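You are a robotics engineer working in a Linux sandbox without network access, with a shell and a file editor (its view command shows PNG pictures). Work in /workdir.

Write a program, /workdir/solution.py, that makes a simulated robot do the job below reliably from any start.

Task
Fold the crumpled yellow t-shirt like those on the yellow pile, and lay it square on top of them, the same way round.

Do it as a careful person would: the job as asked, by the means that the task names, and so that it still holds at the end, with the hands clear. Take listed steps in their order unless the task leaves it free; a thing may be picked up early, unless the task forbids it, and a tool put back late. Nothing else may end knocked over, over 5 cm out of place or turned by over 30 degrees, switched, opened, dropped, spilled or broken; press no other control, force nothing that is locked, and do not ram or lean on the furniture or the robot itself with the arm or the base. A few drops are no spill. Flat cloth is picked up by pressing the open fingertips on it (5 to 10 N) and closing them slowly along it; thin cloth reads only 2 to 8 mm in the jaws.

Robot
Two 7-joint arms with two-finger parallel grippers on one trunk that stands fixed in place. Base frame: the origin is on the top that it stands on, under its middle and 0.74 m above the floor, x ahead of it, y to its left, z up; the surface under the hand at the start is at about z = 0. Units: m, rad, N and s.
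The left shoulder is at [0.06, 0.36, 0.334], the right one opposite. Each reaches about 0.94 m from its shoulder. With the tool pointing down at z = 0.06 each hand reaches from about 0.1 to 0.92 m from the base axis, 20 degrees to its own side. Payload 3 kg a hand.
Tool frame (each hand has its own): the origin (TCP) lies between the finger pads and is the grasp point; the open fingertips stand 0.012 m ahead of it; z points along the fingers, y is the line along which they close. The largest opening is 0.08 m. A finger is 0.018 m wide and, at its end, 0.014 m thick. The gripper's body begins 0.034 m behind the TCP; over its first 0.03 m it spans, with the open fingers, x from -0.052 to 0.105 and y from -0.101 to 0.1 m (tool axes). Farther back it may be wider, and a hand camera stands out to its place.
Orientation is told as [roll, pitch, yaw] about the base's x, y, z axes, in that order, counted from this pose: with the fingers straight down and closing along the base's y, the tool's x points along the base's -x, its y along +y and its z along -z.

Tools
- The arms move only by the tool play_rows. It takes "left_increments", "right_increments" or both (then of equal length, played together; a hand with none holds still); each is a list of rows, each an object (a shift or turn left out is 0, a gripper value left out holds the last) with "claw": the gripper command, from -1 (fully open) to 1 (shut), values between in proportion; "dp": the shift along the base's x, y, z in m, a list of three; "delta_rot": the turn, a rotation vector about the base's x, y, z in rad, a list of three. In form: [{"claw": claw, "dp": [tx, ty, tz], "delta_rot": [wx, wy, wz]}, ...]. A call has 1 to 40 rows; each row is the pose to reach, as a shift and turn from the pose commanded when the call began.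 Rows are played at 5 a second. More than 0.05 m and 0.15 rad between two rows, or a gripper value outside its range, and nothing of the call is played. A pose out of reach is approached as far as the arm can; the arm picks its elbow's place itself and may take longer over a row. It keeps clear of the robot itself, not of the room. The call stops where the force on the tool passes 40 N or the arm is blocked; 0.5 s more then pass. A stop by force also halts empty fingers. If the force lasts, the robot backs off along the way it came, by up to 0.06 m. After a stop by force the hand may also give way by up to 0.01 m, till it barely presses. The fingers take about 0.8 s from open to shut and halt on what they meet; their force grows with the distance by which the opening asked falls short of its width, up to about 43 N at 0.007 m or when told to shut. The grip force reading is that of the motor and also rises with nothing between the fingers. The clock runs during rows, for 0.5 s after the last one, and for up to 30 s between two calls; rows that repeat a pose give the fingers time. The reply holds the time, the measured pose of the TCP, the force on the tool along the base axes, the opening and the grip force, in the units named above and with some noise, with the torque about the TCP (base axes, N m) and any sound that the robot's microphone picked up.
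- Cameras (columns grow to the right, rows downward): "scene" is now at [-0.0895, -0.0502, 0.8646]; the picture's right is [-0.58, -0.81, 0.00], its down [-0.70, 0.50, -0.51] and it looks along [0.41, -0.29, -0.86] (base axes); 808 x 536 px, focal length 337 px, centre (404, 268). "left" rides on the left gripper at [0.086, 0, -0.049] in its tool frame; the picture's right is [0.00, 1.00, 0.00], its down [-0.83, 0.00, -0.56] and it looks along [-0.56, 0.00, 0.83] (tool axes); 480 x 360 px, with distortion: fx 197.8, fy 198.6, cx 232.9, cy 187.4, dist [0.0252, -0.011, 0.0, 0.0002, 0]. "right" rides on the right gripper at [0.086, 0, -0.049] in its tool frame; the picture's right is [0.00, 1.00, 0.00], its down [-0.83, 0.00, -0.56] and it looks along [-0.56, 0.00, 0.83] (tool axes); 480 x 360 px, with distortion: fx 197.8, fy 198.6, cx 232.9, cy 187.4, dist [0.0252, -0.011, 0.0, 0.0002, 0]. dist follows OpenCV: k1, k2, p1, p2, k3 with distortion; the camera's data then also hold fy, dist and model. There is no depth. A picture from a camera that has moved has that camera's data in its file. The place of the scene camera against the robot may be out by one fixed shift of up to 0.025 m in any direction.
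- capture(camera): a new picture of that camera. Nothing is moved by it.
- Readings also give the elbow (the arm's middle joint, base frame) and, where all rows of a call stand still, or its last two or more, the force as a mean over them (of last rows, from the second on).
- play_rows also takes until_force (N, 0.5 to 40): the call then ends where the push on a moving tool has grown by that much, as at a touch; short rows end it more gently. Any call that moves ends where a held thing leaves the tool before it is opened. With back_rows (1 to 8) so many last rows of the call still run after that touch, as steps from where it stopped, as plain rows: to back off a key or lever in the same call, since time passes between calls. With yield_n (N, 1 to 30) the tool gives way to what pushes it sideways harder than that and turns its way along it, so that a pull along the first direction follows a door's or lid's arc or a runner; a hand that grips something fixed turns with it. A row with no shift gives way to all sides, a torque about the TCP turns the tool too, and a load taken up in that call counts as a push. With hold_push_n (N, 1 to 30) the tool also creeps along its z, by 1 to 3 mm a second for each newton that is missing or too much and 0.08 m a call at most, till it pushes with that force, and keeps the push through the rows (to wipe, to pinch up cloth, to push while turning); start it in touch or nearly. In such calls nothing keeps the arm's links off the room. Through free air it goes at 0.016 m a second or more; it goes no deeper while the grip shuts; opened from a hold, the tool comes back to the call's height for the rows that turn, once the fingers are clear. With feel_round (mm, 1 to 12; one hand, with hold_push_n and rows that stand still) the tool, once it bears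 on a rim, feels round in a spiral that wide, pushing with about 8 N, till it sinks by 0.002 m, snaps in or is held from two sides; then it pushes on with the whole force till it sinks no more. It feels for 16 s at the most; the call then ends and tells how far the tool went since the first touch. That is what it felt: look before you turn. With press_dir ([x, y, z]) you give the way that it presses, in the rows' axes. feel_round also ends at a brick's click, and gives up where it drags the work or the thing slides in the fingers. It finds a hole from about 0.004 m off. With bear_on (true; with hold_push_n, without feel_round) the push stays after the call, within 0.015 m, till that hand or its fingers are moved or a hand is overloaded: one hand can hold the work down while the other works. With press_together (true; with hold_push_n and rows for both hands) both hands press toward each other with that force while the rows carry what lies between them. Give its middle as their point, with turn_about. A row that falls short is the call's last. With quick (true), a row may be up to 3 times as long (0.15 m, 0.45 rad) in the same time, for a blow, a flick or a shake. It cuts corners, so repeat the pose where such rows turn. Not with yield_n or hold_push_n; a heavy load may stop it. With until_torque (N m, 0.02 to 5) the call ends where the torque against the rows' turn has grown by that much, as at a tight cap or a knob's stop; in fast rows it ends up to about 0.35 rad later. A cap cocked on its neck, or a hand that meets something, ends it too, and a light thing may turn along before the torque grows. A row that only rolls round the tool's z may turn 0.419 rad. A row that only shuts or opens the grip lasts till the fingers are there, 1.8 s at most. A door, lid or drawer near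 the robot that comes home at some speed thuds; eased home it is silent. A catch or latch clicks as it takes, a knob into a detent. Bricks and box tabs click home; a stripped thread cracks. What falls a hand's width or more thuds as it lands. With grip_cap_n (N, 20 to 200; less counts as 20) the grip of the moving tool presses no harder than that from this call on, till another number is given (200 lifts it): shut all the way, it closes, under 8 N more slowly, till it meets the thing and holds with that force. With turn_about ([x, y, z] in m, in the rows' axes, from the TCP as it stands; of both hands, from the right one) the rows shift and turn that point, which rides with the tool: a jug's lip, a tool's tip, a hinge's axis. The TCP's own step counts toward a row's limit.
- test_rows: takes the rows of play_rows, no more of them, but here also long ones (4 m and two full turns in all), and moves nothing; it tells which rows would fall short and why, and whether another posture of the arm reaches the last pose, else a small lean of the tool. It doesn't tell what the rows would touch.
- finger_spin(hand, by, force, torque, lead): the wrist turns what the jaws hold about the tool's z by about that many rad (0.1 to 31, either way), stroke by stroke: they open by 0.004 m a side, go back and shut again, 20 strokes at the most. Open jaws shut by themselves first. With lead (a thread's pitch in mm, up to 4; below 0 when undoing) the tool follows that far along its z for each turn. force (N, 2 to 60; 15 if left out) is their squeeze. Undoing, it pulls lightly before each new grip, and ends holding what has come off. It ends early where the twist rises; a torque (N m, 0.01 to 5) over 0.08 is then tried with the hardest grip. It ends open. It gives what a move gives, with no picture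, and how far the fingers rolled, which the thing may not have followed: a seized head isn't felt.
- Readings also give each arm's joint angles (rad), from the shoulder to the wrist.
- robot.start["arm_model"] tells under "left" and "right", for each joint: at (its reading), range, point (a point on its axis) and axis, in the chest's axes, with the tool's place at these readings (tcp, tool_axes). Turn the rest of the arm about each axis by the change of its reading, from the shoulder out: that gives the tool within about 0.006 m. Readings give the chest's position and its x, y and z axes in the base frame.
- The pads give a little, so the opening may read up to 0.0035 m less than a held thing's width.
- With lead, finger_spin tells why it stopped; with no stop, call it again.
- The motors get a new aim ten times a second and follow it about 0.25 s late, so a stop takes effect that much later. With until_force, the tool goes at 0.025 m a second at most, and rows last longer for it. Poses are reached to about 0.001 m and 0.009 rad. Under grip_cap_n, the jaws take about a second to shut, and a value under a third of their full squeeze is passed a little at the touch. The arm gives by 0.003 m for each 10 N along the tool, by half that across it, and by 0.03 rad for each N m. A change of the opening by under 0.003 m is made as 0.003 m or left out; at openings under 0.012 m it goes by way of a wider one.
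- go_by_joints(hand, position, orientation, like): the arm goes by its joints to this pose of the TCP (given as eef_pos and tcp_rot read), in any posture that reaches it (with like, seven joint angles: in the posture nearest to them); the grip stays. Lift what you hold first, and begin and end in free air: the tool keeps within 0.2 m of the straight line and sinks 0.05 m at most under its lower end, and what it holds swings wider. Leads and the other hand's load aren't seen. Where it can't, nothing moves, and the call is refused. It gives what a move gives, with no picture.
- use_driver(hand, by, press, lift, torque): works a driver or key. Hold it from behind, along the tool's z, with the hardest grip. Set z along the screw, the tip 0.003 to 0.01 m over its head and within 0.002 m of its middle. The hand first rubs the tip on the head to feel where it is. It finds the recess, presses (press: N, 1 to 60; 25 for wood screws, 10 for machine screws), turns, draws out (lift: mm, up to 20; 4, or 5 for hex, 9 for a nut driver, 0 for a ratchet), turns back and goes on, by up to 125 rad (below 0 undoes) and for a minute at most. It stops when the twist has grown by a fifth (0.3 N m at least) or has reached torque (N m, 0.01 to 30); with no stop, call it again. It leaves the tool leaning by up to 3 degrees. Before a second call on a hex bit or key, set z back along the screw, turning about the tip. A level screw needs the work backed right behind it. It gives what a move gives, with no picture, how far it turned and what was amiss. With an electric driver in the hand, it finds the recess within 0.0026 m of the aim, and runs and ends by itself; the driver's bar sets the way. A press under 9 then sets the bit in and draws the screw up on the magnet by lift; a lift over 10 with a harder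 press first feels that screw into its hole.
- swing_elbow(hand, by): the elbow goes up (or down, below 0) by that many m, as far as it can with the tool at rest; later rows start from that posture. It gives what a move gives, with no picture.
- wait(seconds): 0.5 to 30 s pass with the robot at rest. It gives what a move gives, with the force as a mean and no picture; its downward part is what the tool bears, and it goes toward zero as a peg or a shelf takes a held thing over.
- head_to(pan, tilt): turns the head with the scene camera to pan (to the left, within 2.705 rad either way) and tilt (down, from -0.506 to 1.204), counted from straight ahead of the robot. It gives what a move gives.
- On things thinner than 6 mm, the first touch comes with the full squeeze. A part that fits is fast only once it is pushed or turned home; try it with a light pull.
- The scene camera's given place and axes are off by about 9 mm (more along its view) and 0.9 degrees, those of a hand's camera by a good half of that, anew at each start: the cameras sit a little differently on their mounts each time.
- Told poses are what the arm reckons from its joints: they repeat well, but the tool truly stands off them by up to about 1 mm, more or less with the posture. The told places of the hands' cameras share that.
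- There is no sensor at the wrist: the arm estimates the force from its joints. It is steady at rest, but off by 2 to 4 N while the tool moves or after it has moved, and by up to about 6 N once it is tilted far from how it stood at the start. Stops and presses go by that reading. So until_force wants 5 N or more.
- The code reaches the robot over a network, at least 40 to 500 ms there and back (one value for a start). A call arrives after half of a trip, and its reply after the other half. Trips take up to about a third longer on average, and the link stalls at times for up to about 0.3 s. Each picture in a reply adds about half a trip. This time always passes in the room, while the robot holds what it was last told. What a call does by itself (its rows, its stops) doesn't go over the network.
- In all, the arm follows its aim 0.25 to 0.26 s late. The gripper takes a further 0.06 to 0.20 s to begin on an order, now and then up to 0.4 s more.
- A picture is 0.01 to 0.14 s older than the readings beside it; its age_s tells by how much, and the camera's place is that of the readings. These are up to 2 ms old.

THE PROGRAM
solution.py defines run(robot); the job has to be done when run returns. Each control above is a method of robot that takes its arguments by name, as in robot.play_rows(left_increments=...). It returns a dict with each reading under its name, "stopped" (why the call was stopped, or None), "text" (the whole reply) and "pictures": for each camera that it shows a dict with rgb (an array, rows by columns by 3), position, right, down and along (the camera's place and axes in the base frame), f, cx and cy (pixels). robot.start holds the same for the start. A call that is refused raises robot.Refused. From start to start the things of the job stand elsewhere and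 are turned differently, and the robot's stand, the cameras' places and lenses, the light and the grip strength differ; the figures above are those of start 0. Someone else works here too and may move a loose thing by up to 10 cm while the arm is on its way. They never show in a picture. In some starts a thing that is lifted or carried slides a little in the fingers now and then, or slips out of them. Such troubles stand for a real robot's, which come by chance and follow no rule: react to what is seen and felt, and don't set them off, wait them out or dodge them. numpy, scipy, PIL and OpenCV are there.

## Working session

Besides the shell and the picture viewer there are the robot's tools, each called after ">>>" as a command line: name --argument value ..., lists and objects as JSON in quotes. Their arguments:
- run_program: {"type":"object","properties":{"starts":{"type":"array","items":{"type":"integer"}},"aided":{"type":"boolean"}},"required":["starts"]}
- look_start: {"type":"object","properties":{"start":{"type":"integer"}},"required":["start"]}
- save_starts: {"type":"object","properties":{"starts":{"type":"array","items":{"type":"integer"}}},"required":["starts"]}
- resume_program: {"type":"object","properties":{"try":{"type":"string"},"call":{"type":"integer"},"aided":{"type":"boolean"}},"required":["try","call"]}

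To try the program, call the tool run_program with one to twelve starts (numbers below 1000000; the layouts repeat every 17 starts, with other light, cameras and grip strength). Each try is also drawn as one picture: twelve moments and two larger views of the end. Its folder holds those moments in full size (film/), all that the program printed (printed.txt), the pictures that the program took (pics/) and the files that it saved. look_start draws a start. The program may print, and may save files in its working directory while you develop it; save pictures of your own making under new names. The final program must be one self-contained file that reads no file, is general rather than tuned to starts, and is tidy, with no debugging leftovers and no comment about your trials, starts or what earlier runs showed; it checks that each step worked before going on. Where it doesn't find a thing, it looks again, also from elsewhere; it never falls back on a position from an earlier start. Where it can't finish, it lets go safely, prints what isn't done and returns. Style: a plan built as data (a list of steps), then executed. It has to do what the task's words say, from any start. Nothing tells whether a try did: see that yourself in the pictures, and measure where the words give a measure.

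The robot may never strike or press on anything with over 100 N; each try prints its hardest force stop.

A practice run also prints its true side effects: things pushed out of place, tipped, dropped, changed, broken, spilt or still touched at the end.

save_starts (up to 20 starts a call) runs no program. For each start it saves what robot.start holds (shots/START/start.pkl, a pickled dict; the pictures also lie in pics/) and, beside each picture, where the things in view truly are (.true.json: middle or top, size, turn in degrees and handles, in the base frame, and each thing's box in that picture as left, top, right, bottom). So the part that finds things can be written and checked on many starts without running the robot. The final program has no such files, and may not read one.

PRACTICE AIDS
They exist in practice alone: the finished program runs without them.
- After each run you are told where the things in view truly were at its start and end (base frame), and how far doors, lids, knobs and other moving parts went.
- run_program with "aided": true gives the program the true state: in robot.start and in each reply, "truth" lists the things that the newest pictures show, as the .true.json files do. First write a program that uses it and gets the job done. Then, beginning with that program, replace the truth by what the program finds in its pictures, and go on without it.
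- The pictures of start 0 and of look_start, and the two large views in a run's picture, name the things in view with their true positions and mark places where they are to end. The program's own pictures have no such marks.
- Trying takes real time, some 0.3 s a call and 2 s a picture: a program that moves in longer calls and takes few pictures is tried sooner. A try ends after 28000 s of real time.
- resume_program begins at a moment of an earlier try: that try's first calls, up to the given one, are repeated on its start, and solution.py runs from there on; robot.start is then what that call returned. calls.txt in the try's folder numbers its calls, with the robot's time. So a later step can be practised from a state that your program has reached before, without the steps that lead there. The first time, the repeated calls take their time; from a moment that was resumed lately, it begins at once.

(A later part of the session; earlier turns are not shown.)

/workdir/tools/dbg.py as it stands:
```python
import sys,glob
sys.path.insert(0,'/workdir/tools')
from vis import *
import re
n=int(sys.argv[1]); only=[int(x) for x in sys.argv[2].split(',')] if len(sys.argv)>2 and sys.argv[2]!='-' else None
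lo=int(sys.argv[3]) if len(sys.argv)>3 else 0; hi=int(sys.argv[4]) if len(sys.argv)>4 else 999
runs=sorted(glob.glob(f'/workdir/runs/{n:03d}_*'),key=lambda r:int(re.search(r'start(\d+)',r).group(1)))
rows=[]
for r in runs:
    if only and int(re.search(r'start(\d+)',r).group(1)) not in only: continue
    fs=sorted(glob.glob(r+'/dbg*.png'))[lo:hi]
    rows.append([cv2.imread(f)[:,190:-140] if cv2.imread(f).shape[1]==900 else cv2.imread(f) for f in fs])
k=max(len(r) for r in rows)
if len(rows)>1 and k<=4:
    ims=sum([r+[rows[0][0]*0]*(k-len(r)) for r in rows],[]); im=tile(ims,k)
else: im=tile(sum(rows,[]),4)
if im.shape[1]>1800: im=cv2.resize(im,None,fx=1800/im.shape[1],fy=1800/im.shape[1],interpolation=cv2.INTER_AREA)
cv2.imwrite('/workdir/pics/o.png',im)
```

```bash
cd /workdir && python3 tools/dbg.py 8 && cat runs/008_start9/log.txt | head -120
```

```text
#1 head_to  real 1 clock 1.1 
      l [0.6222, 0.2153, 0.3077] [0.0, 0.0, 0.0] F[0.0, 0.0, 0.0] w0.0801 g0.1
        ql [0.176, 0.119, 0.079, 1.983, -0.01, 1.04, 0.26]
      r [0.5131, -0.3793, 0.2827] [0.0, 0.0, -0.002] F[-0.1, -0.1, -0.2] w0.0801 g0.0
        qr [-0.051, -0.218, 0.007, 2.45, 0.003, 0.909, -0.042]
      T [[0.267, -0.025, 0.001], [0.312, -0.073, 0.001], [0.342, -0.103, 0.005], [0.204, 0.03, 0.001]] neck [0.312, -0.139, 0.001] open 0.24 top 0.073
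#2 play_rows  real 2 clock 2.7 
      l [0.4397, 0.4203, 0.2998] [0.0, 0.498, 0.0] F[-1.2, -1.3, -1.2] w0.0801 g0.1
        ql [-0.021, -0.147, -0.101, 2.278, -0.072, 1.503, -0.094]
      r [0.4399, -0.2194, 0.3002] [0.0, 0.502, 0.0] F[1.1, -2.3, -1.2] w0.0801 g0.1
        qr [0.103, -0.094, 0.18, 2.222, 0.15, 1.499, 0.23]
      T [[0.267, -0.025, 0.001], [0.312, -0.073, 0.001], [0.342, -0.103, 0.005], [0.204, 0.03, 0.001]] neck [0.312, -0.139, 0.001] open 0.24 top 0.073
#3 capture left real 3 clock None 
#4 capture right real 3 clock None 
#5 play_rows  real 5 clock 5.4 
      l [0.3799, 0.2506, 0.26] [0.001, 0.0, -1.573] F[-2.5, 0.0, 0.0] w0.0801 g0.1
        ql [0.37, -0.569, -0.044, 2.82, -0.031, 0.888, -1.218]
      r [0.3802, -0.2797, 0.2602] [0.049, 0.009, 1.573] F[1.4, -1.5, -0.4] w0.0801 g0.0
        qr [0.269, -0.565, -0.024, 2.805, -0.012, 0.951, -1.318]
      T [[0.267, -0.025, 0.001], [0.312, -0.073, 0.001], [0.342, -0.103, 0.005], [0.204, 0.03, 0.001]] neck [0.312, -0.139, 0.001] open 0.24 top 0.073
#6 capture scene real 6 clock None 
#7 capture left real 7 clock None 
#8 capture right real 7 clock None 
#9 capture scene real 11 clock None 
#10 capture left real 12 clock None 
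#11 capture right real 12 clock None 
#12 play_rows  real 15 clock 9.0 stopped in row 5 (left hand): the force on the tool passed its limit at 40 N (the readings are from after the stop) (hand on the other arm); the commanded pose is now the measured one
      r [0.3628, 0.1546, 0.205] [-0.002, 0.012, 0.997] F[1.4, 0.3, -0.6] w0.0501 g0.0
        qr [0.574, 0.339, 0.489, 2.007, -0.209, 0.855, 0.183]
      ['stops so far: 1, the hardest at 40 N', 'stopped in row 5 (left hand): the force on the tool passed its limit at 40 N (the readings are from after the stop) (hand on the other arm); the commanded pose is now the measured one']
      T [[0.267, -0.025, 0.001], [0.312, -0.073, 0.001], [0.342, -0.103, 0.005], [0.204, 0.03, 0.001]] neck [0.312, -0.139, 0.001] open 0.24 top 0.073
#13 play_rows  real 16 clock 10.2 
      r [0.3627, 0.1542, 0.2059] [-0.001, 0.014, 0.997] F[1.0, 1.0, 1.0] w0.0 g32.9
        qr [0.574, 0.337, 0.489, 2.005, -0.209, 0.86, 0.183]
      ['stops so far: 1, the hardest at 40 N']
      T [[0.267, -0.025, 0.001], [0.312, -0.073, 0.001], [0.342, -0.103, 0.005], [0.204, 0.03, 0.001]] neck [0.312, -0.139, 0.001] open 0.24 top 0.073
#14 play_rows  real 21 clock 14.8 
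      l [0.38, 0.3022, 0.2401] [-0.021, 0.005, -1.567] F[-1.2, -0.2, 0.6] w0.0801 g0.1
        ql [0.304, -0.565, -0.138, 2.866, -0.098, 0.86, -1.314]
      r [0.3789, -0.3008, 0.0902] [0.072, 0.016, 1.578] F[1.5, 1.4, -0.4] w0.0 g32.8
        qr [0.122, -0.031, 0.063, 2.911, 0.0, 0.335, -1.393]
      ['stops so far: 1, the hardest at 40 N']
      T [[0.267, -0.025, 0.001], [0.312, -0.073, 0.001], [0.342, -0.103, 0.005], [0.204, 0.03, 0.001]] neck [0.312, -0.139, 0.001] open 0.24 top 0.073
#15 capture scene real 22 clock None 
#16 capture left real 23 clock None 
tip [0.14  0.998] [-0.79174936  0.61084609] 1.3200015151506457
#17 play_rows  real 27 clock 19.1 
      l [0.1438, 0.997, 0.0133] [0.002, 0.004, -2.227] F[0.0, -1.6, 2.0] w0.0501 g0.1
        ql [1.04, -0.983, -2.424, 1.745, -0.894, 0.773, -3.149]
      ['stops so far: 1, the hardest at 40 N']
      T [[0.267, -0.025, 0.001], [0.312, -0.073, 0.001], [0.342, -0.103, 0.005], [0.204, 0.03, 0.001]] neck [0.312, -0.139, 0.001] open 0.24 top 0.073
#18 play_rows  real 28 clock 20.3 
      l [0.1438, 0.997, 0.0134] [0.002, 0.004, -2.227] F[0.1, -1.6, 1.9] w0.0 g32.3
        ql [1.04, -0.981, -2.424, 1.745, -0.894, 0.773, -3.149]
      ['stops so far: 1, the hardest at 40 N']
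      T [[0.267, -0.025, 0.001], [0.312, -0.073, 0.001], [0.342, -0.103, 0.005], [0.204, 0.03, 0.001]] neck [0.312, -0.139, 0.001] open 0.24 top 0.073
#19 play_rows  real 33 clock 24.7 stopped in row 11 (left hand): the arm was blocked (forearm on something outside); the commanded pose is now the measured one
      l [0.1995, 0.6614, 0.2609] [-0.014, 0.012, -2.037] F[-0.4, -2.4, 1.2] w0.0 g31.8
        ql [-0.349, -0.82, -0.806, 2.801, -0.665, 1.072, -2.653]
      r [0.3998, -0.4202, 0.2611] [0.0, 0.007, 1.571] F[-1.3, 0.2, -0.5] w0.0603 g0.1
        qr [-0.04, -0.548, -0.14, 2.8, -0.101, 0.887, -1.667]
      ['the left forearm leant on something, up to 82 N', 'hardest press of base, trunk or arm so far: 59 N', 'stops so far: 2, the hardest at 40 N', 'stopped in row 11 (left hand): the arm was blocked (forearm on something outside); the commanded pose is now the measured one']
      T [[0.267, -0.025, 0.001], [0.312, -0.073, 0.001], [0.342, -0.103, 0.005], [0.204, 0.03, 0.001]] neck [0.312, -0.139, 0.001] open 0.24 top 0.073
#20 capture scene real 34 clock None 
#21 capture right real 34 clock None 
tip [0.5   0.978] [0.18454321 0.9828244 ] 0.43650407787327716
#22 play_rows  real 39 clock 28.6 
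      r [0.454, 0.342, 0.1835] [0.0, 0.002, 2.33] F[0.2, -2.3, -0.8] w0.0504 g0.0
        qr [0.965, 1.25, 0.346, 0.469, -0.332, 1.449, -1.21]
      ['hardest press of base, trunk or arm so far: 59 N', 'stops so far: 2, the hardest at 40 N']
      T [[0.267, -0.025, 0.001], [0.312, -0.073, 0.001], [0.342, -0.103, 0.005], [0.204, 0.03, 0.001]] neck [0.312, -0.139, 0.001] open 0.24 top 0.073
#23 play_rows  real 40 clock 30.0 
      r [0.454, 0.3419, 0.1834] [0.0, 0.002, 2.33] F[0.2, -2.3, -0.8] w0.0 g29.5
        qr [0.965, 1.25, 0.346, 0.469, -0.332, 1.449, -1.21]
      ['hardest press of base, trunk or arm so far: 59 N', 'stops so far: 2, the hardest at 40 N']
      T [[0.267, -0.025, 0.001], [0.312, -0.073, 0.001], [0.342, -0.103, 0.005], [0.204, 0.03, 0.001]] neck [0.312, -0.139, 0.001] open 0.24 top 0.073
span 0.42066497326572994
#24 play_rows  real 44 clock 34.4 
      l [0.2496, 0.2106, 0.3597] [-0.326, 0.246, -1.614] F[-0.7, -2.3, -1.4] w0.0 g31.6
        ql [0.407, -0.747, 0.216, 2.611, 0.096, 1.67, -1.047]
      r [0.2492, -0.2104, 0.3605] [0.323, 0.248, 1.607] F[-0.5, -1.9, -1.9] w0.0 g28.8
        qr [0.298, -0.768, 0.305, 2.608, 0.136, 1.679, -1.1]
      ['hardest press of base, trunk or arm so far: 59 N', 'stops so far: 2, the hardest at 40 N']
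      T [[0.267, -0.025, 0.001], [0.312, -0.073, 0.001], [0.342, -0.103, 0.005], [0.204, 0.03, 0.001]] neck [0.312, -0.139, 0.001] open 0.24 top 0.073
#25 play_rows  real 47 clock 37.0 
      l [0.5499, 0.2103, 0.0302] [-0.007, 0.002, -1.571] F[-0.8, -0.9, 0.5] w0.0 g32.3
        ql [0.199, 0.494, 0.082, 2.314, -0.113, 0.344, -1.194]
      r [0.5499, -0.2104, 0.0295] [0.003, 0.0, 1.567] F[-0.8, -1.1, -0.4] w0.0 g29.2
        qr [0.093, 0.503, 0.171, 2.313, -0.239, 0.346, -1.1]
      ['hardest press of base, trunk or arm so far: 59 N', 'stops so far: 2, the hardest at 40 N']
      T [[0.267, -0.025, 0.001], [0.312, -0.073, 0.001], [0.342, -0.103, 0.005], [0.204, 0.03, 0.001]] neck [0.312, -0.139, 0.001] open 0.24 top 0.073
#26 capture scene real 48 clock None 
#27 play_rows  real 53 clock 39.7 
      r [0.4045, 0.0672, 0.1127] [-0.002, 0.0, 1.772] F[0.6, -0.6, -0.2] w0.0504 g0.1
        qr [0.468, 0.389, 0.41, 2.222, -0.284, 0.578, -0.681]
      ['hardest press of base, trunk or arm so far: 59 N', 'stops so far: 2, the hardest at 40 N']
      T [[0.267, -0.025, 0.001], [0.312, -0.073, 0.001], [0.342, -0.103, 0.005], [0.204, 0.03, 0.001]] neck [0.312, -0.139, 0.001] open 0.24 top 0.073
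#28 play_rows  real 55 clock 41.1 
      r [0.4042, 0.0671, 0.1126] [-0.002, -0.001, 1.777] F[0.3, 0.0, -0.5] w0.0 g33.4
        qr [0.466, 0.389, 0.414, 2.224, -0.283, 0.576, -0.688]
      ['hardest press of base, trunk or arm so far: 59 N', 'stops so far: 2, the hardest at 40 N']
      T [[0.267, -0.025, 0.001], [0.312, -0.073, 0.001], [0.342, -0.103, 0.005], [0.204, 0.03, 0.001]] neck [0.312, -0.139, 0.001] open 0.24 top 0.073
span 0.2202190925639902
#29 play_rows  real 59 clock 43.7 
      l [0.4502, 0.1099, 0.4697] [-0.002, 0.002, -1.571] F[-1.2, -1.6, 0.7] w0.0 g31.8
        ql [0.271, -0.318, 0.255, 2.044, 0.08, 1.408, -1.072]
      r [0.4502, -0.1102, 0.47] [0.003, 0.002, 1.574] F[0.3, -0.1, -2.9] w0.0 g33.5
        qr [0.211, -0.321, 0.305, 2.042, 0.096, 1.412, -1.087]
      ['hardest press of base, trunk or arm so far: 59 N', 'stops so far: 2, the hardest at 40 N']
      T [[0.267, -0.025, 0.001], [0.312, -0.073, 0.001], [0.342, -0.103, 0.005], [0.204, 0.03, 0.001]] neck [0.312, -0.139, 0.001] open 0.24 top 0.073
#30 capture scene real 60 clock None 
sun 0.0 0.0
#31 play_rows  real 65 clock 48.9 stopped in row 7 (right hand): the arm was blocked (upper arm on something outside); the commanded pose is now the measured one
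      l [0.1822, 0.1103, 0.4698] [0.005, -0.002, -1.571] F[-2.2, -0.8, -0.4] w0.0 g32.0
        ql [0.492, -0.993, 0.374, 2.456, 0.309, 1.637, -0.845]
      r [0.1857, -0.112, 0.4692] [0.005, -0.004, 1.565] F[0.3, 0.9, -0.9] w0.0 g33.3
        qr [0.524, -0.974, 0.347, 2.457, 0.291, 1.628, -0.826]
      ['the right upper arm leant on something, up to 152 N', 'hardest press of base, trunk or arm so far: 233 N', 'stops so far: 3, the hardest at 40 N', 'stopped in row 7 (right hand): the arm was blocked (upper arm on something outside); the commanded pose is now the measured one']
      T [[0.267, -0.025, 0.001], [0.312, -0.073, 0.001], [0.342, -0.103, 0.005], [0.204, 0.03, 0.001]] neck [0.312, -0.139, 0.001] open 0.24 top 0.073
#32 capture scene real 66 clock None 
```

View /workdir/runs/008_start9/film.png

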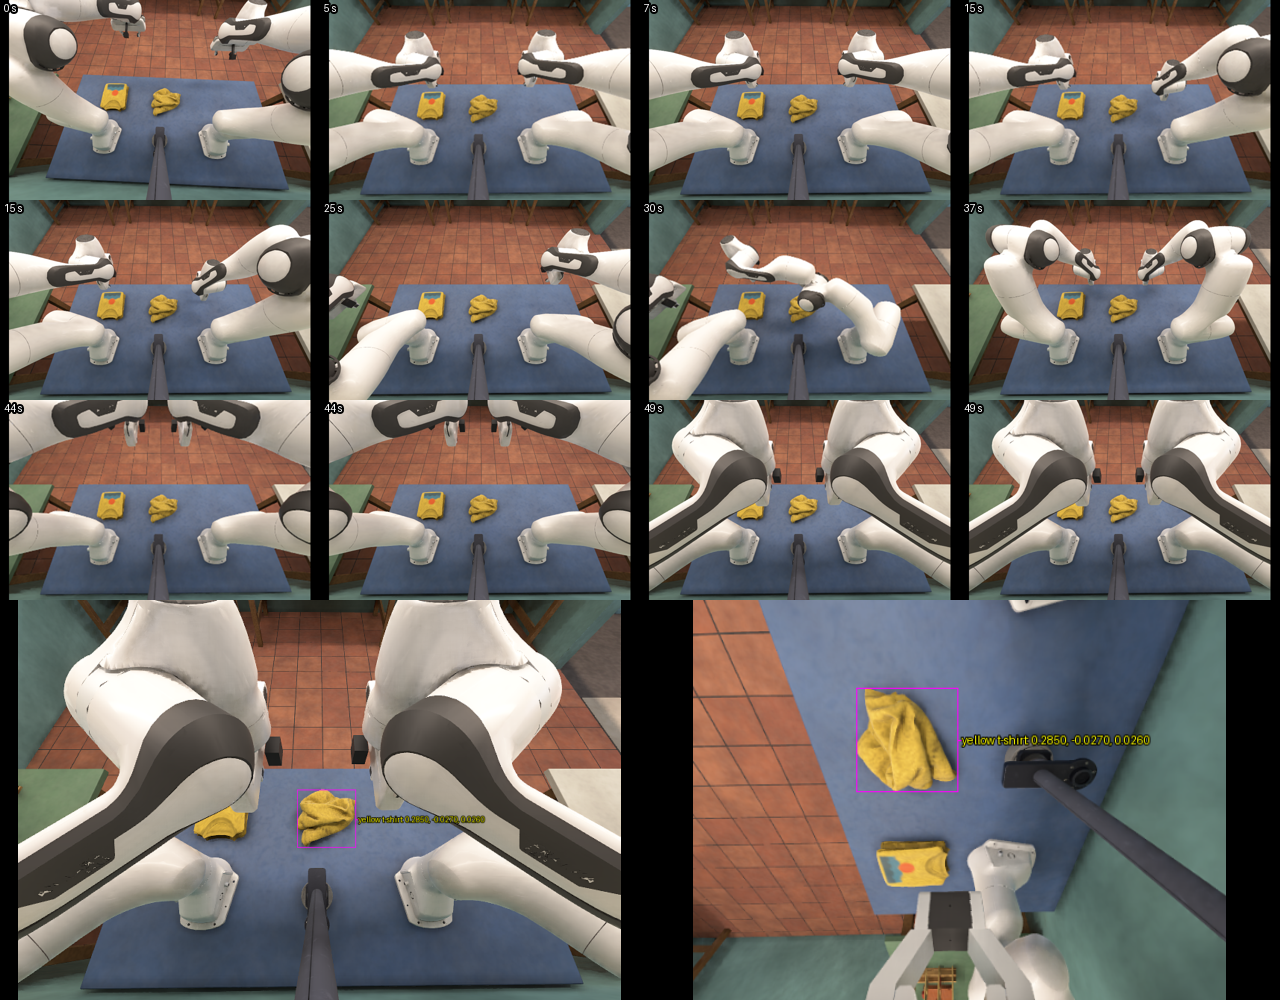

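View /workdir/pics/o.png

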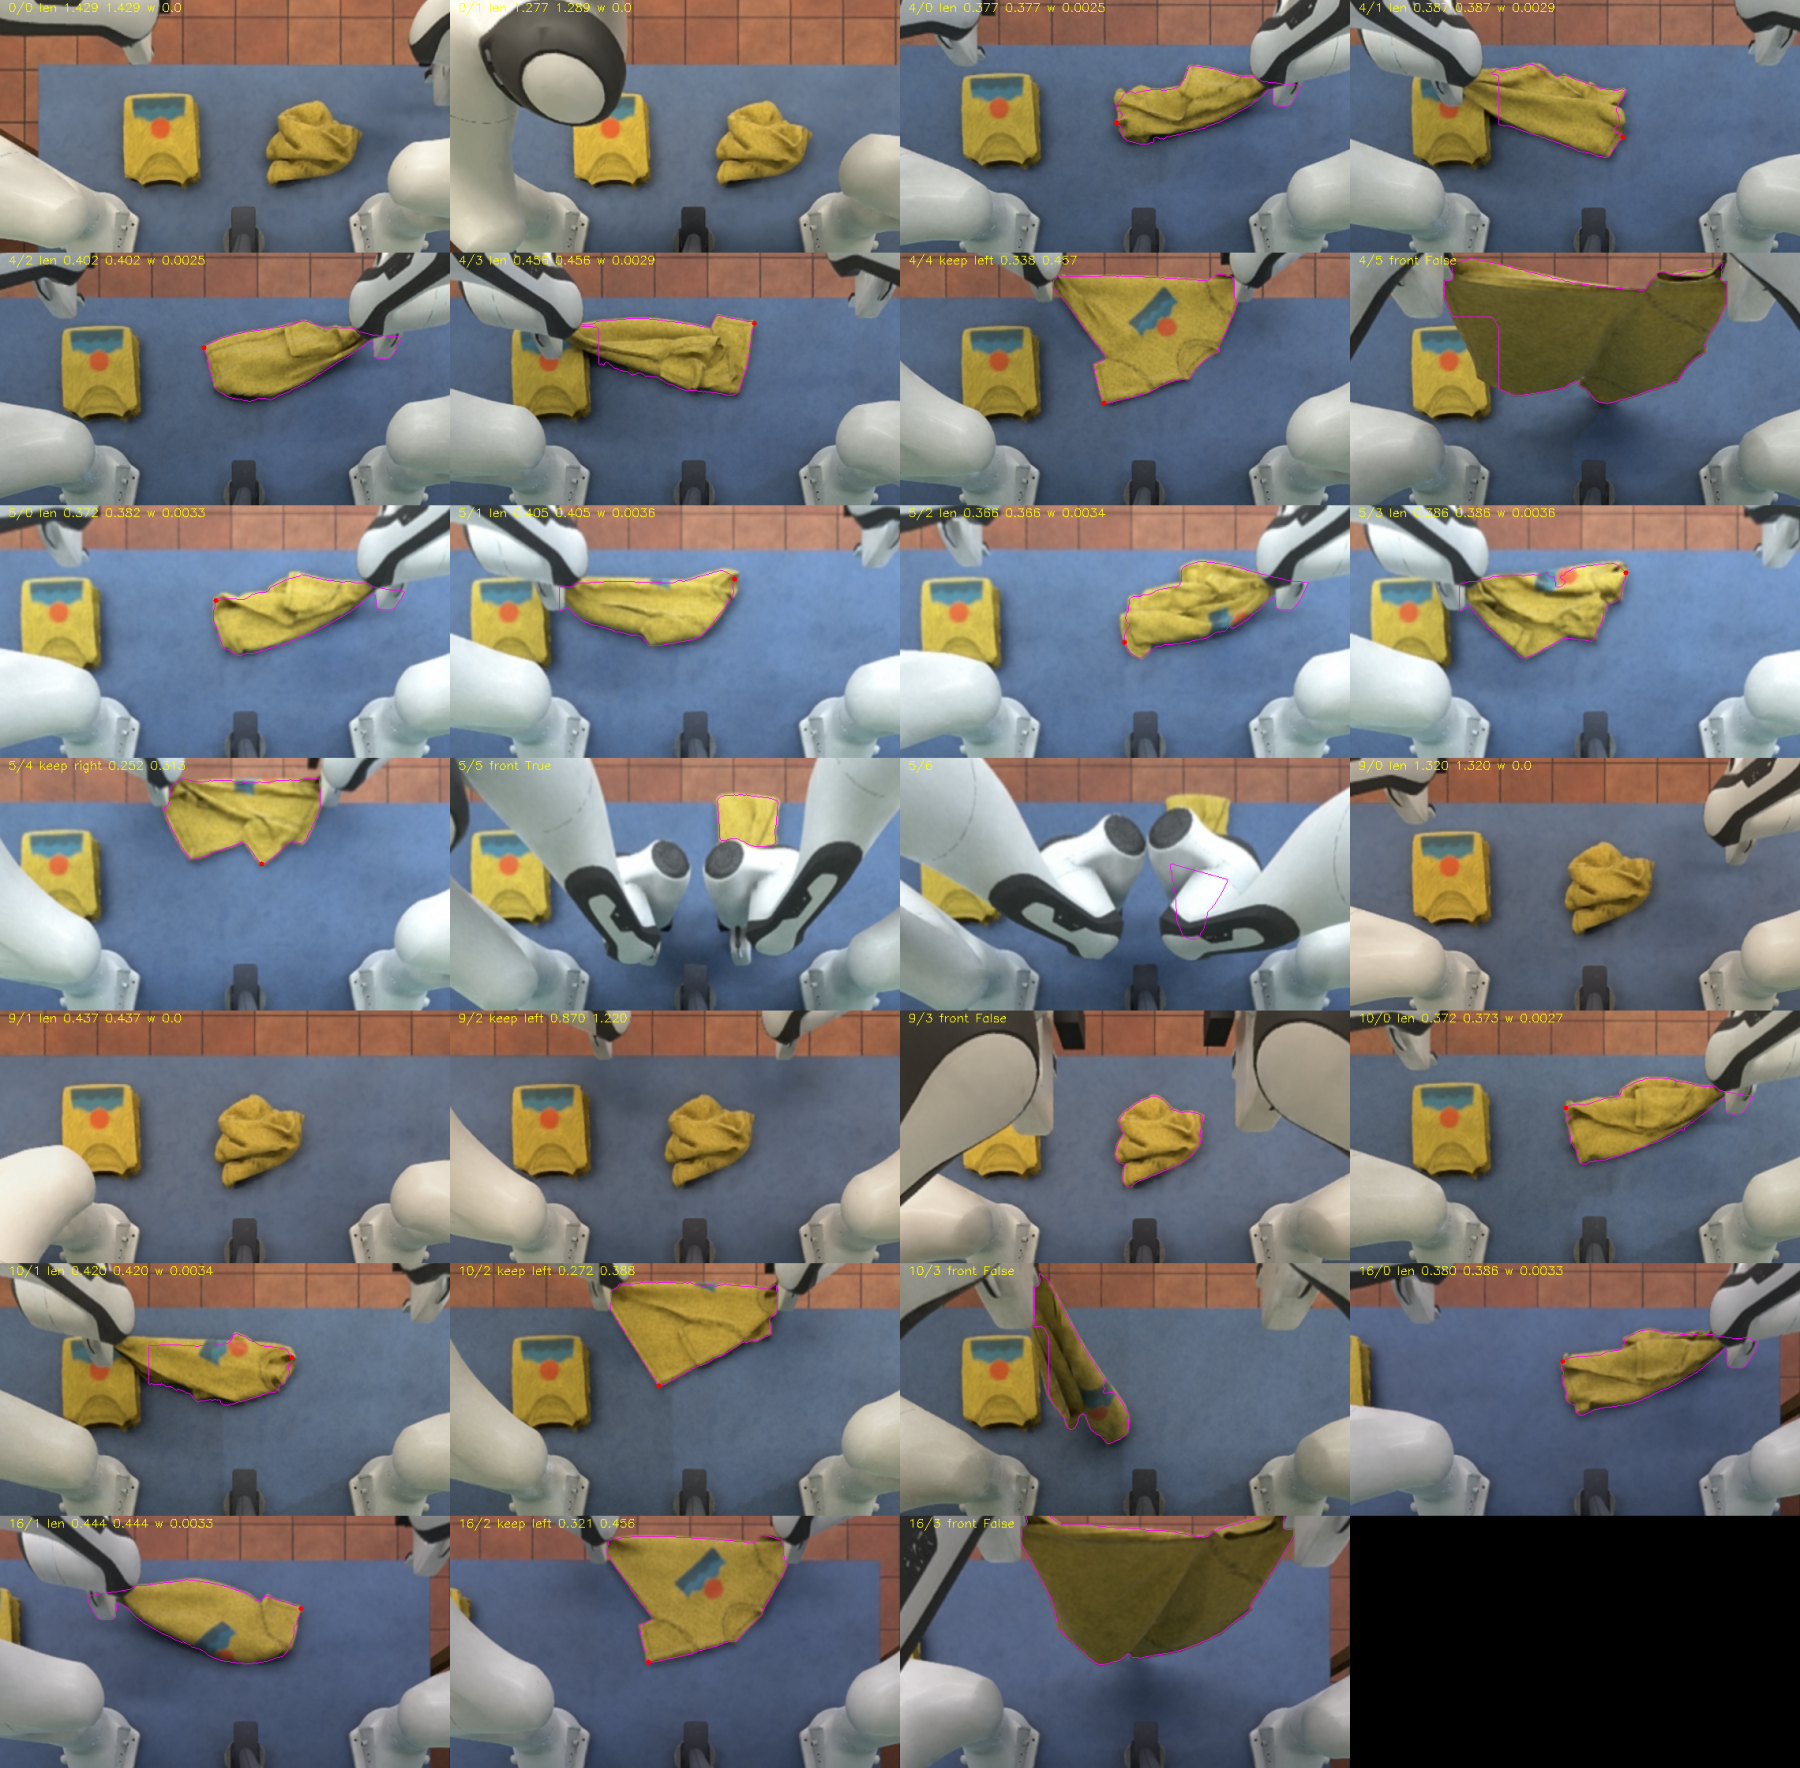

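View /workdir/runs/008_start16/film.png

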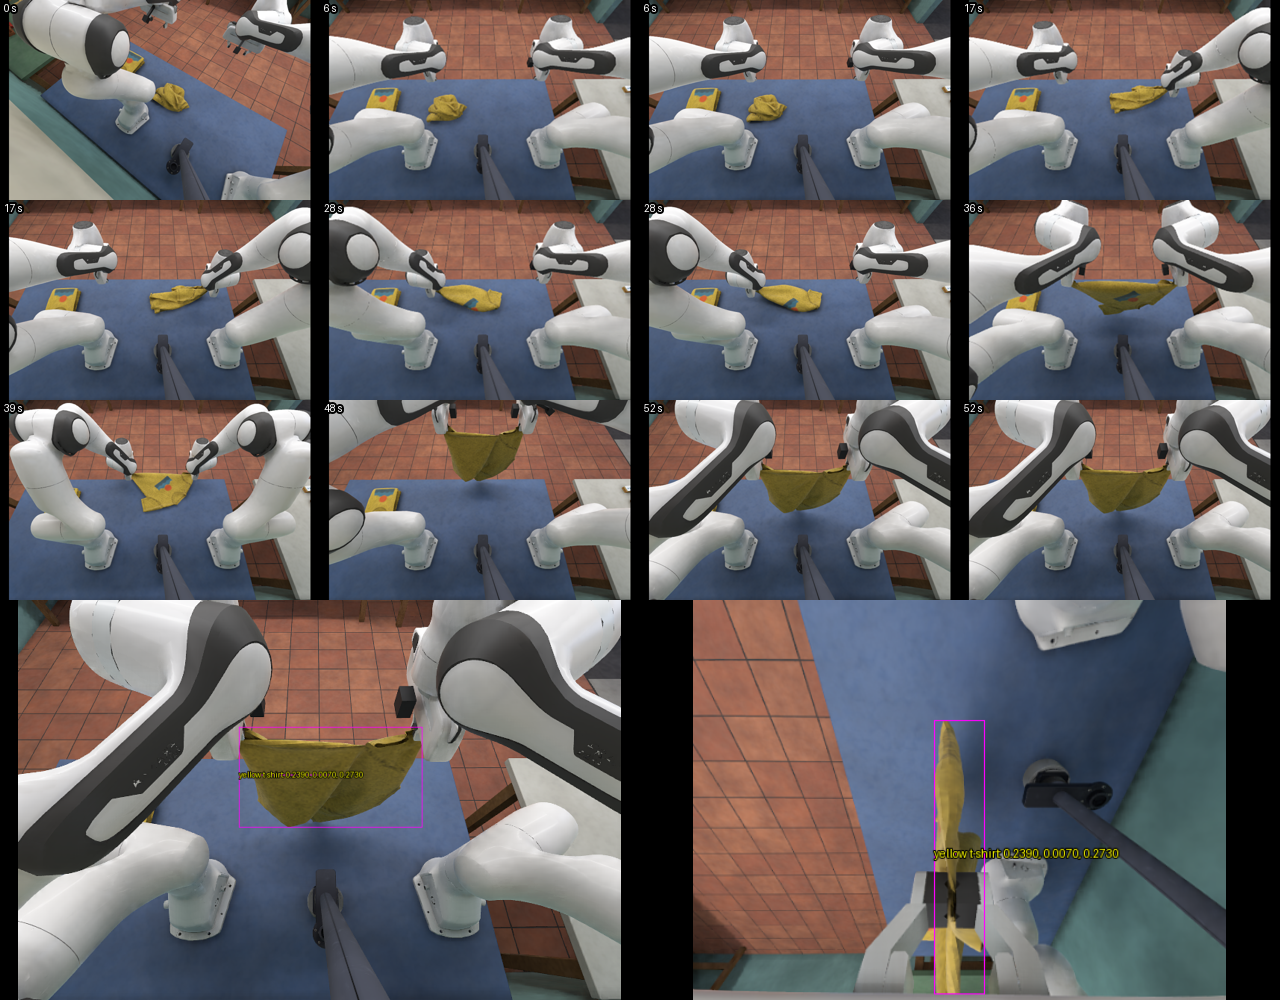

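```bash
cd /workdir && grep -v -E "^\s+q[lr]|capture" runs/008_start10/log.txt | cut -c1-190 | tail -52; echo; grep -v -E "^\s+q[lr]|capture" runs/008_start5/log.txt | cut -c1-190 | sed -n 12,75p
```

```text
      T [[0.257, 0.004, 0.001], [0.292, -0.053, 0.001], [0.314, -0.088, 0.001], [0.207, 0.07, 0.001]] neck [0.275, -0.129, 0.005] open 0.24 top 0.07
#13 play_rows  real 32 clock 13.9 
      r [0.3125, -0.135, 0.0167] [0.002, -0.007, 0.372] F[-0.6, -0.2, 6.6] w0.003 g42.2
      T [[0.258, -0.002, 0.001], [0.297, -0.058, 0.001], [0.321, -0.093, 0.004], [0.207, 0.069, 0.001]] neck [0.288, -0.144, 0.009] open 0.25 top 0.066
#14 play_rows  real 68 clock 19.9 
      l [0.3797, 0.3003, 0.24] [-0.021, 0.004, -1.571] F[0.1, -0.7, 0.4] w0.0802 g0.0
      r [0.3806, -0.299, 0.0903] [0.072, 0.012, 1.569] F[-1.4, 0.4, 0.2] w0.0027 g42.8
      T [[0.336, -0.022, 0.002], [0.345, 0.071, 0.021], [0.409, -0.113, 0.024], [0.411, -0.105, 0.001]] neck [0.389, -0.309, 0.075] open 0.34 top 0.091
tip [0.372 0.072] [0.53760649 0.84319586] 0.37208601156184296
#17 play_rows  real 89 clock 23.2 
      l [0.3696, 0.0675, 0.0178] [-0.012, -0.003, -0.571] F[-0.4, 0.4, 9.9] w0.0502 g0.1
      T [[0.337, -0.022, 0.002], [0.347, 0.062, 0.011], [0.409, -0.113, 0.024], [0.411, -0.105, 0.001]] neck [0.389, -0.309, 0.075] open 0.33 top 0.091
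#18 play_rows  real 99 clock 24.5 
      l [0.3695, 0.0659, 0.0179] [-0.005, -0.004, -0.564] F[-2.1, -2.1, 11.5] w0.0034 g42.9
      T [[0.341, -0.016, 0.002], [0.353, 0.078, 0.009], [0.415, -0.11, 0.021], [0.413, -0.105, 0.001]] neck [0.389, -0.309, 0.075] open 0.34 top 0.091
#19 play_rows  real 150 clock 31.2 
      l [0.3797, 0.3009, 0.09] [-0.068, 0.014, -1.572] F[-1.1, 0.4, -1.6] w0.0034 g43.4
      r [0.3804, -0.3003, 0.2401] [0.023, 0.004, 1.569] F[-1.5, 0.5, 1.2] w0.0597 g0.1
      T [[0.321, 0.163, 0.001], [0.377, 0.316, 0.075], [0.282, 0.087, 0.001], [0.423, 0.014, 0.001]] neck [0.319, -0.105, 0.014] open 0.33 top 0.09
tip [ 0.38 -0.12] [ 0.24958013 -0.96835415] 0.41999999999999993
#22 play_rows  real 190 clock 34.8 
      r [0.3788, -0.1148, 0.0169] [0.012, -0.007, 0.251] F[-2.2, -1.4, 7.7] w0.0498 g0.0
      T [[0.321, 0.163, 0.001], [0.377, 0.316, 0.075], [0.282, 0.087, 0.001], [0.423, 0.014, 0.001]] neck [0.318, -0.104, 0.011] open 0.32 top 0.09
#23 play_rows  real 202 clock 36.3 
      r [0.3786, -0.1139, 0.0171] [0.008, -0.002, 0.255] F[-1.9, 0.6, 8.9] w0.003 g42.5
      T [[0.321, 0.163, 0.002], [0.377, 0.316, 0.075], [0.283, 0.085, 0.001], [0.426, 0.013, 0.001]] neck [0.327, -0.116, 0.021] open 0.32 top 0.09
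span 0.4271494552583028
#24 play_rows  real 231 clock 40.0 
      l [0.2497, 0.2134, 0.3597] [-0.34, 0.251, -1.613] F[-1.8, -1.2, -0.2] w0.0034 g43.4
      r [0.2495, -0.214, 0.3598] [0.34, 0.249, 1.613] F[-0.1, 2.2, -0.1] w0.0027 g43.3
      T [[0.239, 0.104, 0.127], [0.242, 0.23, 0.348], [0.209, -0.022, 0.163], [0.283, -0.188, 0.184]] neck [0.217, -0.209, 0.343] open 0.18 top 0.381
#25 play_rows  real 254 clock 42.9 
      l [0.5495, 0.2136, 0.0294] [-0.002, -0.002, -1.574] F[-1.0, -1.7, -1.2] w0.0034 g43.1
      r [0.5496, -0.2137, 0.0299] [0.0, -0.004, 1.569] F[-2.2, 0.7, 0.7] w0.003 g43.4
      T [[0.332, 0.106, 0.002], [0.543, 0.23, 0.018], [0.355, -0.019, 0.017], [0.451, -0.182, 0.001]] neck [0.513, -0.222, 0.015] open 0.51 top 0.051
#27 play_rows  real 286 clock 46.8 
      r [0.3122, 0.0886, 0.0134] [0.0, 0.0, 1.248] F[-0.8, 0.6, 0.5] w0.0498 g0.1
      T [[0.488, 0.278, -0.218], [0.546, 0.23, 0.016], [0.584, 0.233, -0.32], [0.685, 0.181, -0.434]] neck [0.51, 0.144, -0.419] open 0.18 top 0.03
#28 play_rows  real 295 clock 48.3 
      r [0.3124, 0.0884, 0.0134] [0.0, 0.0, 1.248] F[-0.9, 0.6, 0.5] w0.0 g30.8
      T [[0.449, 0.216, -0.209], [0.542, 0.226, 0.019], [0.542, 0.203, -0.321], [0.579, 0.146, -0.446]] neck [0.497, 0.119, -0.414] open 0.16 top 0.03
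span 0.26875639775222854
#29 play_rows  real 312 clock 51.2 
      l [0.4491, 0.1345, 0.47] [0.0, -0.002, -1.574] F[0.5, -0.5, -0.5] w0.0034 g42.5
      r [0.4496, -0.1346, 0.47] [-0.002, 0.002, 1.569] F[-1.6, 0.7, 0.7] w0.0 g30.2
      T [[0.393, 0.188, 0.217], [0.442, 0.147, 0.458], [0.489, 0.164, 0.123], [0.533, 0.13, -0.003]] neck [0.428, 0.118, 0.015] open 0.15 top 0.47
sun 5.2e-05 0.003408
#31 play_rows  real 330 clock 54.6 stopped in row 6 (right hand): the arm was blocked (upper arm on something outside); the commanded pose is now the measured one
      l [0.2229, 0.134, 0.4698] [0.009, 0.001, -1.576] F[-1.4, -0.2, -1.3] w0.0034 g42.9
      r [0.2245, -0.1372, 0.4644] [0.009, 0.002, 1.55] F[-0.2, -0.4, 0.6] w0.0 g30.0
      ['the right upper arm leant on something, up to 338 N', 'hardest press of base, trunk or arm so far: 451 N', 'stops so far: 1', 'stopped in row 6 (right hand): the arm was blocked (upp
      T [[0.137, 0.153, 0.224], [0.215, 0.147, 0.459], [0.229, 0.17, 0.12], [0.294, 0.113, 0.001]] neck [0.192, 0.12, 0.016] open 0.15 top 0.47

      T [[0.233, 0.123, 0.001], [0.255, 0.06, 0.001], [0.27, 0.021, 0.005], [0.198, 0.198, 0.001]] neck [0.228, 0.0, 0.001] open 0.24 top 0.073
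#12 play_rows  real 21 clock 11.7 
      r [0.2591, -0.0246, 0.0171] [0.007, -0.005, 0.206] F[1.2, 0.0, 5.8] w0.0499 g0.1
      T [[0.233, 0.123, 0.001], [0.255, 0.06, 0.001], [0.27, 0.022, 0.001], [0.198, 0.198, 0.001]] neck [0.224, -0.01, 0.007] open 0.24 top 0.069
#13 play_rows  real 31 clock 13.3 
      r [0.2594, -0.0243, 0.0171] [0.007, -0.005, 0.207] F[0.6, 1.0, 5.6] w0.0034 g21.9
      T [[0.232, 0.115, 0.001], [0.26, 0.053, 0.001], [0.276, 0.015, 0.001], [0.195, 0.196, 0.001]] neck [0.235, -0.032, 0.007] open 0.24 top 0.066
#14 play_rows  real 68 clock 19.3 
      l [0.3794, 0.2995, 0.2401] [-0.021, 0.0, -1.574] F[1.4, 2.7, 0.3] w0.08 g0.0
      r [0.3809, -0.3001, 0.0899] [0.066, 0.012, 1.569] F[2.1, -0.6, 0.5] w0.0033 g21.6
      T [[0.36, -0.01, 0.002], [0.364, 0.077, 0.011], [0.439, -0.124, 0.021], [0.399, -0.104, 0.001]] neck [0.392, -0.308, 0.073] open 0.33 top 0.089
tip [0.378 0.072] [0.70631298 0.70789969] 0.37200537630523556
#17 play_rows  real 87 clock 22.3 
      l [0.3747, 0.0678, 0.0153] [-0.005, -0.002, -0.784] F[1.3, 2.3, 4.6] w0.0499 g0.1
      T [[0.36, -0.009, 0.002], [0.365, 0.084, 0.006], [0.44, -0.124, 0.021], [0.399, -0.104, 0.001]] neck [0.392, -0.307, 0.073] open 0.33 top 0.089
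#18 play_rows  real 101 clock 24.3 
      l [0.375, 0.0677, 0.0152] [-0.006, -0.005, -0.78] F[1.1, 0.5, 6.1] w0.0037 g21.9
      T [[0.361, -0.009, 0.001], [0.366, 0.077, 0.02], [0.446, -0.125, 0.017], [0.4, -0.104, 0.001]] neck [0.392, -0.307, 0.073] open 0.33 top 0.089
#19 play_rows  real 146 clock 31.1 
      l [0.3795, 0.3002, 0.0898] [-0.072, 0.012, -1.569] F[0.7, 0.3, -0.6] w0.0036 g21.8
      r [0.3799, -0.3, 0.2396] [0.021, 0.007, 1.574] F[-0.1, -0.3, -1.1] w0.0598 g0.0
      T [[0.372, 0.195, 0.001], [0.38, 0.313, 0.094], [0.304, 0.076, 0.001], [0.308, -0.012, 0.001]] neck [0.381, -0.1, 0.023] open 0.35 top 0.094
tip [ 0.432 -0.102] [ 0.38101521 -0.92456877] 0.4053492321443325
#22 play_rows  real 167 clock 34.3 
      r [0.4301, -0.0965, 0.0159] [0.007, -0.003, 0.394] F[-0.4, 0.5, 10.2] w0.0498 g0.1
      T [[0.372, 0.195, 0.001], [0.38, 0.313, 0.094], [0.304, 0.076, 0.001], [0.308, -0.012, 0.001]] neck [0.386, -0.1, 0.021] open 0.35 top 0.094
#23 play_rows  real 177 clock 35.8 
      r [0.4302, -0.0956, 0.0162] [0.007, -0.006, 0.393] F[-0.4, 2.8, 8.7] w0.0039 g22.3
      T [[0.371, 0.195, 0.002], [0.38, 0.313, 0.094], [0.306, 0.072, 0.001], [0.318, -0.017, 0.001]] neck [0.394, -0.113, 0.027] open 0.34 top 0.094
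#24 play_rows  real 219 clock 42.6 
      l [0.3797, 0.2995, 0.2406] [-0.024, 0.005, -1.567] F[1.3, 2.2, 0.0] w0.0597 g0.0
      r [0.3809, -0.2995, 0.0898] [0.068, 0.014, 1.572] F[0.4, 0.5, 0.0] w0.0034 g22.2
      T [[0.384, 0.035, 0.002], [0.243, 0.024, 0.002], [0.458, -0.097, 0.008], [0.392, -0.185, 0.017]] neck [0.401, -0.312, 0.071] open 0.38 top 0.103
tip [0.272 0.05 ] [-0.18521739  0.98269757] 0.3662840427864691
#27 play_rows  real 247 clock 46.0 
      l [0.273, 0.0441, 0.0173] [0.009, 0.002, -2.959] F[0.4, 4.1, 10.3] w0.0493 g0.1
      T [[0.384, 0.035, 0.002], [0.242, 0.023, 0.001], [0.458, -0.097, 0.008], [0.391, -0.185, 0.017]] neck [0.4, -0.312, 0.071] open 0.38 top 0.103
#28 play_rows  real 259 clock 47.8 
      l [0.2741, 0.0437, 0.0171] [0.012, -0.002, -2.955] F[2.3, 0.7, 10.7] w0.0037 g21.9
      T [[0.388, 0.042, 0.002], [0.241, 0.043, 0.002], [0.461, -0.098, 0.006], [0.383, -0.177, 0.016]] neck [0.399, -0.31, 0.07] open 0.36 top 0.103
#29 play_rows  real 312 clock 54.9 
      l [0.3811, 0.2992, 0.0906] [-0.068, 0.009, -1.569] F[0.0, 2.8, -0.7] w0.0036 g22.1
      r [0.3795, -0.3006, 0.2397] [0.021, 0.005, 1.574] F[1.3, -0.7, -0.2] w0.0603 g0.1
      T [[0.303, 0.176, 0.009], [0.35, 0.297, 0.07], [0.295, 0.0, 0.038], [0.33, 0.032, 0.001]] neck [0.412, -0.074, 0.008] open 0.41 top 0.096
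tip [ 0.448 -0.08 ] [ 0.30506116 -0.95233276] 0.3860362677262332
#32 play_rows  real 335 clock 58.3 
      r [0.447, -0.0749, 0.0163] [0.005, -0.002, 0.311] F[-0.5, -1.2, 7.8] w0.0501 g0.1
      T [[0.303, 0.176, 0.009], [0.35, 0.297, 0.07], [0.295, 0.0, 0.038], [0.33, 0.032, 0.001]] neck [0.417, -0.075, 0.002] open 0.41 top 0.096
#33 play_rows  real 345 clock 60.1 
      r [0.447, -0.0746, 0.0165] [0.0, -0.002, 0.311] F[0.7, 0.4, 6.3] w0.0037 g22.4
      T [[0.314, 0.169, 0.009], [0.352, 0.298, 0.069], [0.3, -0.008, 0.037], [0.337, 0.024, 0.001]] neck [0.421, -0.083, 0.012] open 0.4 top 0.096
span 0.3936836038700516
#34 play_rows  real 370 clock 64.3 
      l [0.25, 0.1967, 0.36] [-0.251, 0.208, -1.593] F[1.7, 0.9, -1.3] w0.0036 g22.3
      r [0.2498, -0.1972, 0.3599] [0.25, 0.213, 1.598] F[1.3, 2.2, 0.2] w0.0033 g22.0
      T [[0.197, 0.145, 0.18], [0.22, 0.198, 0.342], [0.205, -0.06, 0.153], [0.235, -0.149, 0.185]] neck [0.234, -0.212, 0.358] open 0.26 top 0.37
#35 play_rows  real 385 clock 67.1 
      l [0.5499, 0.1968, 0.03] [-0.001, -0.005, -1.571] F[0.3, 1.5, -1.6] w0.0036 g21.7
      r [0.5493, -0.1971, 0.0296] [0.0, -0.002, 1.569] F[1.0, 0.7, -1.0] w0.0034 g22.2
      T [[0.368, 0.144, 0.002], [0.522, 0.197, 0.011], [0.349, -0.054, 0.006], [0.408, -0.15, 0.001]] neck [0.539, -0.221, 0.027] open 0.49 top 0.039
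#37 play_rows  real 409 clock 70.8 
      l [0.355, -0.0443, 0.0139] [0.0, -0.003, -1.763] F[0.6, 1.5, 1.2] w0.0499 g0.0
      T [[0.573, -0.249, -0.401], [0.532, -0.2, -0.418], [0.459, -0.222, -0.22], [0.561, -0.265, -0.151]] neck [0.536, -0.213, 0.026] open 0.1 top 0.039
#38 play_rows  real 414 clock 72.1 
```

```bash
cd /workdir && ls runs/008_start16/pics | tr '\n' ' '; cat runs/008_start16/calls.txt | cut -c1-100; grep -E "^\s+T|^#|^\s+[lr] " runs/008_start16/log.txt | tail -32 | cut -c1-170
```

```text
000_left.json 000_left.png 000_right.json 000_right.png 000_scene.json 000_scene.png 003_left.json 003_left.png 004_right.json 004_right.png 007_scene.json 007_scene.png 008_left.json 008_left.png 009_right.json 009_right.png 010_scene.json 010_scene.png 011_left.json 011_left.png 012_right.json 012_right.png 017_scene.json 017_scene.png 018_left.json 018_left.png 023_scene.json 023_scene.png 024_right.json 024_right.png 030_scene.json 030_scene.png 035_scene.json 035_scene.png 037_scene.json 037_scene.png 1 1.5 s head_to
2 3.2 s play_rows
3 3.3 s capture
4 3.4 s capture
5 6.0 s play_rows
6 6.1 s capture
7 6.2 s capture
8 6.3 s capture
9 7.6 s capture
10 7.8 s capture
11 7.9 s capture
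12 10.6 s play_rows
13 12.2 s play_rows
14 17.3 s play_rows
15 17.4 s capture
16 17.5 s capture
17 20.1 s play_rows
18 21.2 s play_rows
19 27.9 s play_rows
20 27.9 s capture
21 28.1 s capture
22 30.8 s play_rows
23 32.1 s play_rows
24 36.2 s play_rows
25 39.0 s play_rows
26 39.0 s capture
27 42.7 s play_rows
28 45.0 s play_rows
29 48.0 s play_rows
30 48.0 s capture
31 51.8 s play_rows
32 51.9 s capture
#21 capture right real 131 clock None 
#22 play_rows  real 149 clock 30.8 
      r [0.3817, -0.1393, 0.0144] [0.004, 0.0, 0.427] F[-0.2, -2.1, 4.3] w0.0495 g0.0
      T [[0.376, 0.169, 0.002], [0.388, 0.308, 0.071], [0.265, 0.036, 0.011], [0.37, -0.144, 0.007]] neck [0.354, -0.055, 0.003] open 0.42 top 0.094
#23 play_rows  real 157 clock 32.1 
      r [0.3818, -0.1391, 0.0146] [0.0, 0.0, 0.428] F[-0.3, 0.2, 3.4] w0.0026 g28.4
      T [[0.377, 0.169, 0.002], [0.388, 0.309, 0.071], [0.265, 0.034, 0.01], [0.37, -0.145, 0.009]] neck [0.355, -0.057, 0.005] open 0.43 top 0.094
#24 play_rows  real 180 clock 36.2 
      l [0.2507, 0.2252, 0.3604] [-0.401, 0.269, -1.628] F[-2.2, -1.2, 1.1] w0.0033 g28.1
      r [0.2497, -0.2258, 0.3602] [0.402, 0.271, 1.627] F[0.6, 1.7, -2.7] w0.0026 g28.2
      T [[0.278, 0.061, 0.175], [0.255, 0.24, 0.343], [0.21, 0.103, 0.047], [0.248, -0.239, 0.358]] neck [0.234, -0.133, 0.134] open 0.19 top 0.364
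#25 play_rows  real 197 clock 39.0 
      l [0.5499, 0.226, 0.0299] [0.0, 0.0, -1.569] F[0.4, -0.8, -0.7] w0.0033 g28.4
      r [0.5502, -0.2257, 0.0297] [0.0, 0.0, 1.571] F[-2.4, -0.5, 1.0] w0.0026 g27.7
      T [[0.426, 0.07, 0.002], [0.558, 0.234, 0.011], [0.246, 0.109, 0.012], [0.551, -0.238, 0.024]] neck [0.328, -0.132, 0.005] open 0.69 top 0.034
#26 capture scene real 199 clock None 
#27 play_rows  real 218 clock 42.7 
      r [0.2515, 0.1138, 0.0148] [-0.002, -0.002, 1.009] F[-1.6, 0.0, 3.5] w0.0504 g0.1
      T [[0.427, 0.072, 0.002], [0.558, 0.233, 0.011], [0.244, 0.108, 0.01], [0.519, -0.235, -0.057]] neck [0.33, -0.132, 0.003] open 0.64 top 0.034
#28 play_rows  real 234 clock 45.0 
      r [0.2527, 0.1135, 0.0145] [-0.004, -0.003, 1.01] F[-0.1, -0.9, 4.0] w0.0035 g6.2
      T [[0.423, 0.075, 0.002], [0.558, 0.234, 0.011], [0.247, 0.106, 0.013], [0.52, -0.232, -0.055]] neck [0.329, -0.123, 0.003] open 0.64 top 0.035
#29 play_rows  real 256 clock 48.0 
      l [0.4495, 0.1594, 0.4701] [0.0, 0.002, -1.569] F[-2.0, -1.8, -2.3] w0.0033 g28.2
      r [0.4498, -0.1596, 0.4699] [0.002, -0.001, 1.569] F[-1.8, -0.8, -1.4] w0.0035 g6.2
      T [[0.464, 0.159, 0.209], [0.456, 0.17, 0.449], [0.449, -0.169, 0.468], [0.48, 0.019, 0.02]] neck [0.462, -0.163, 0.207] open 0.17 top 0.474
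#30 capture scene real 258 clock None 
#31 play_rows  real 279 clock 51.8 stopped in row 6 (left hand): the arm was blocked (upper arm on something outside); the commanded pose is now the measured one
      l [0.2439, 0.1612, 0.467] [-0.033, 0.021, -1.557] F[-1.2, -2.6, -0.1] w0.0033 g27.5
      r [0.2397, -0.1589, 0.4695] [0.014, 0.016, 1.569] F[0.5, -1.1, -1.7] w0.0035 g5.8
      T [[0.26, 0.168, 0.206], [0.249, 0.172, 0.447], [0.239, -0.169, 0.468], [0.261, 0.017, 0.016]] neck [0.24, -0.163, 0.206] open 0.15 top 0.472
#32 capture scene real 281 clock None 
```

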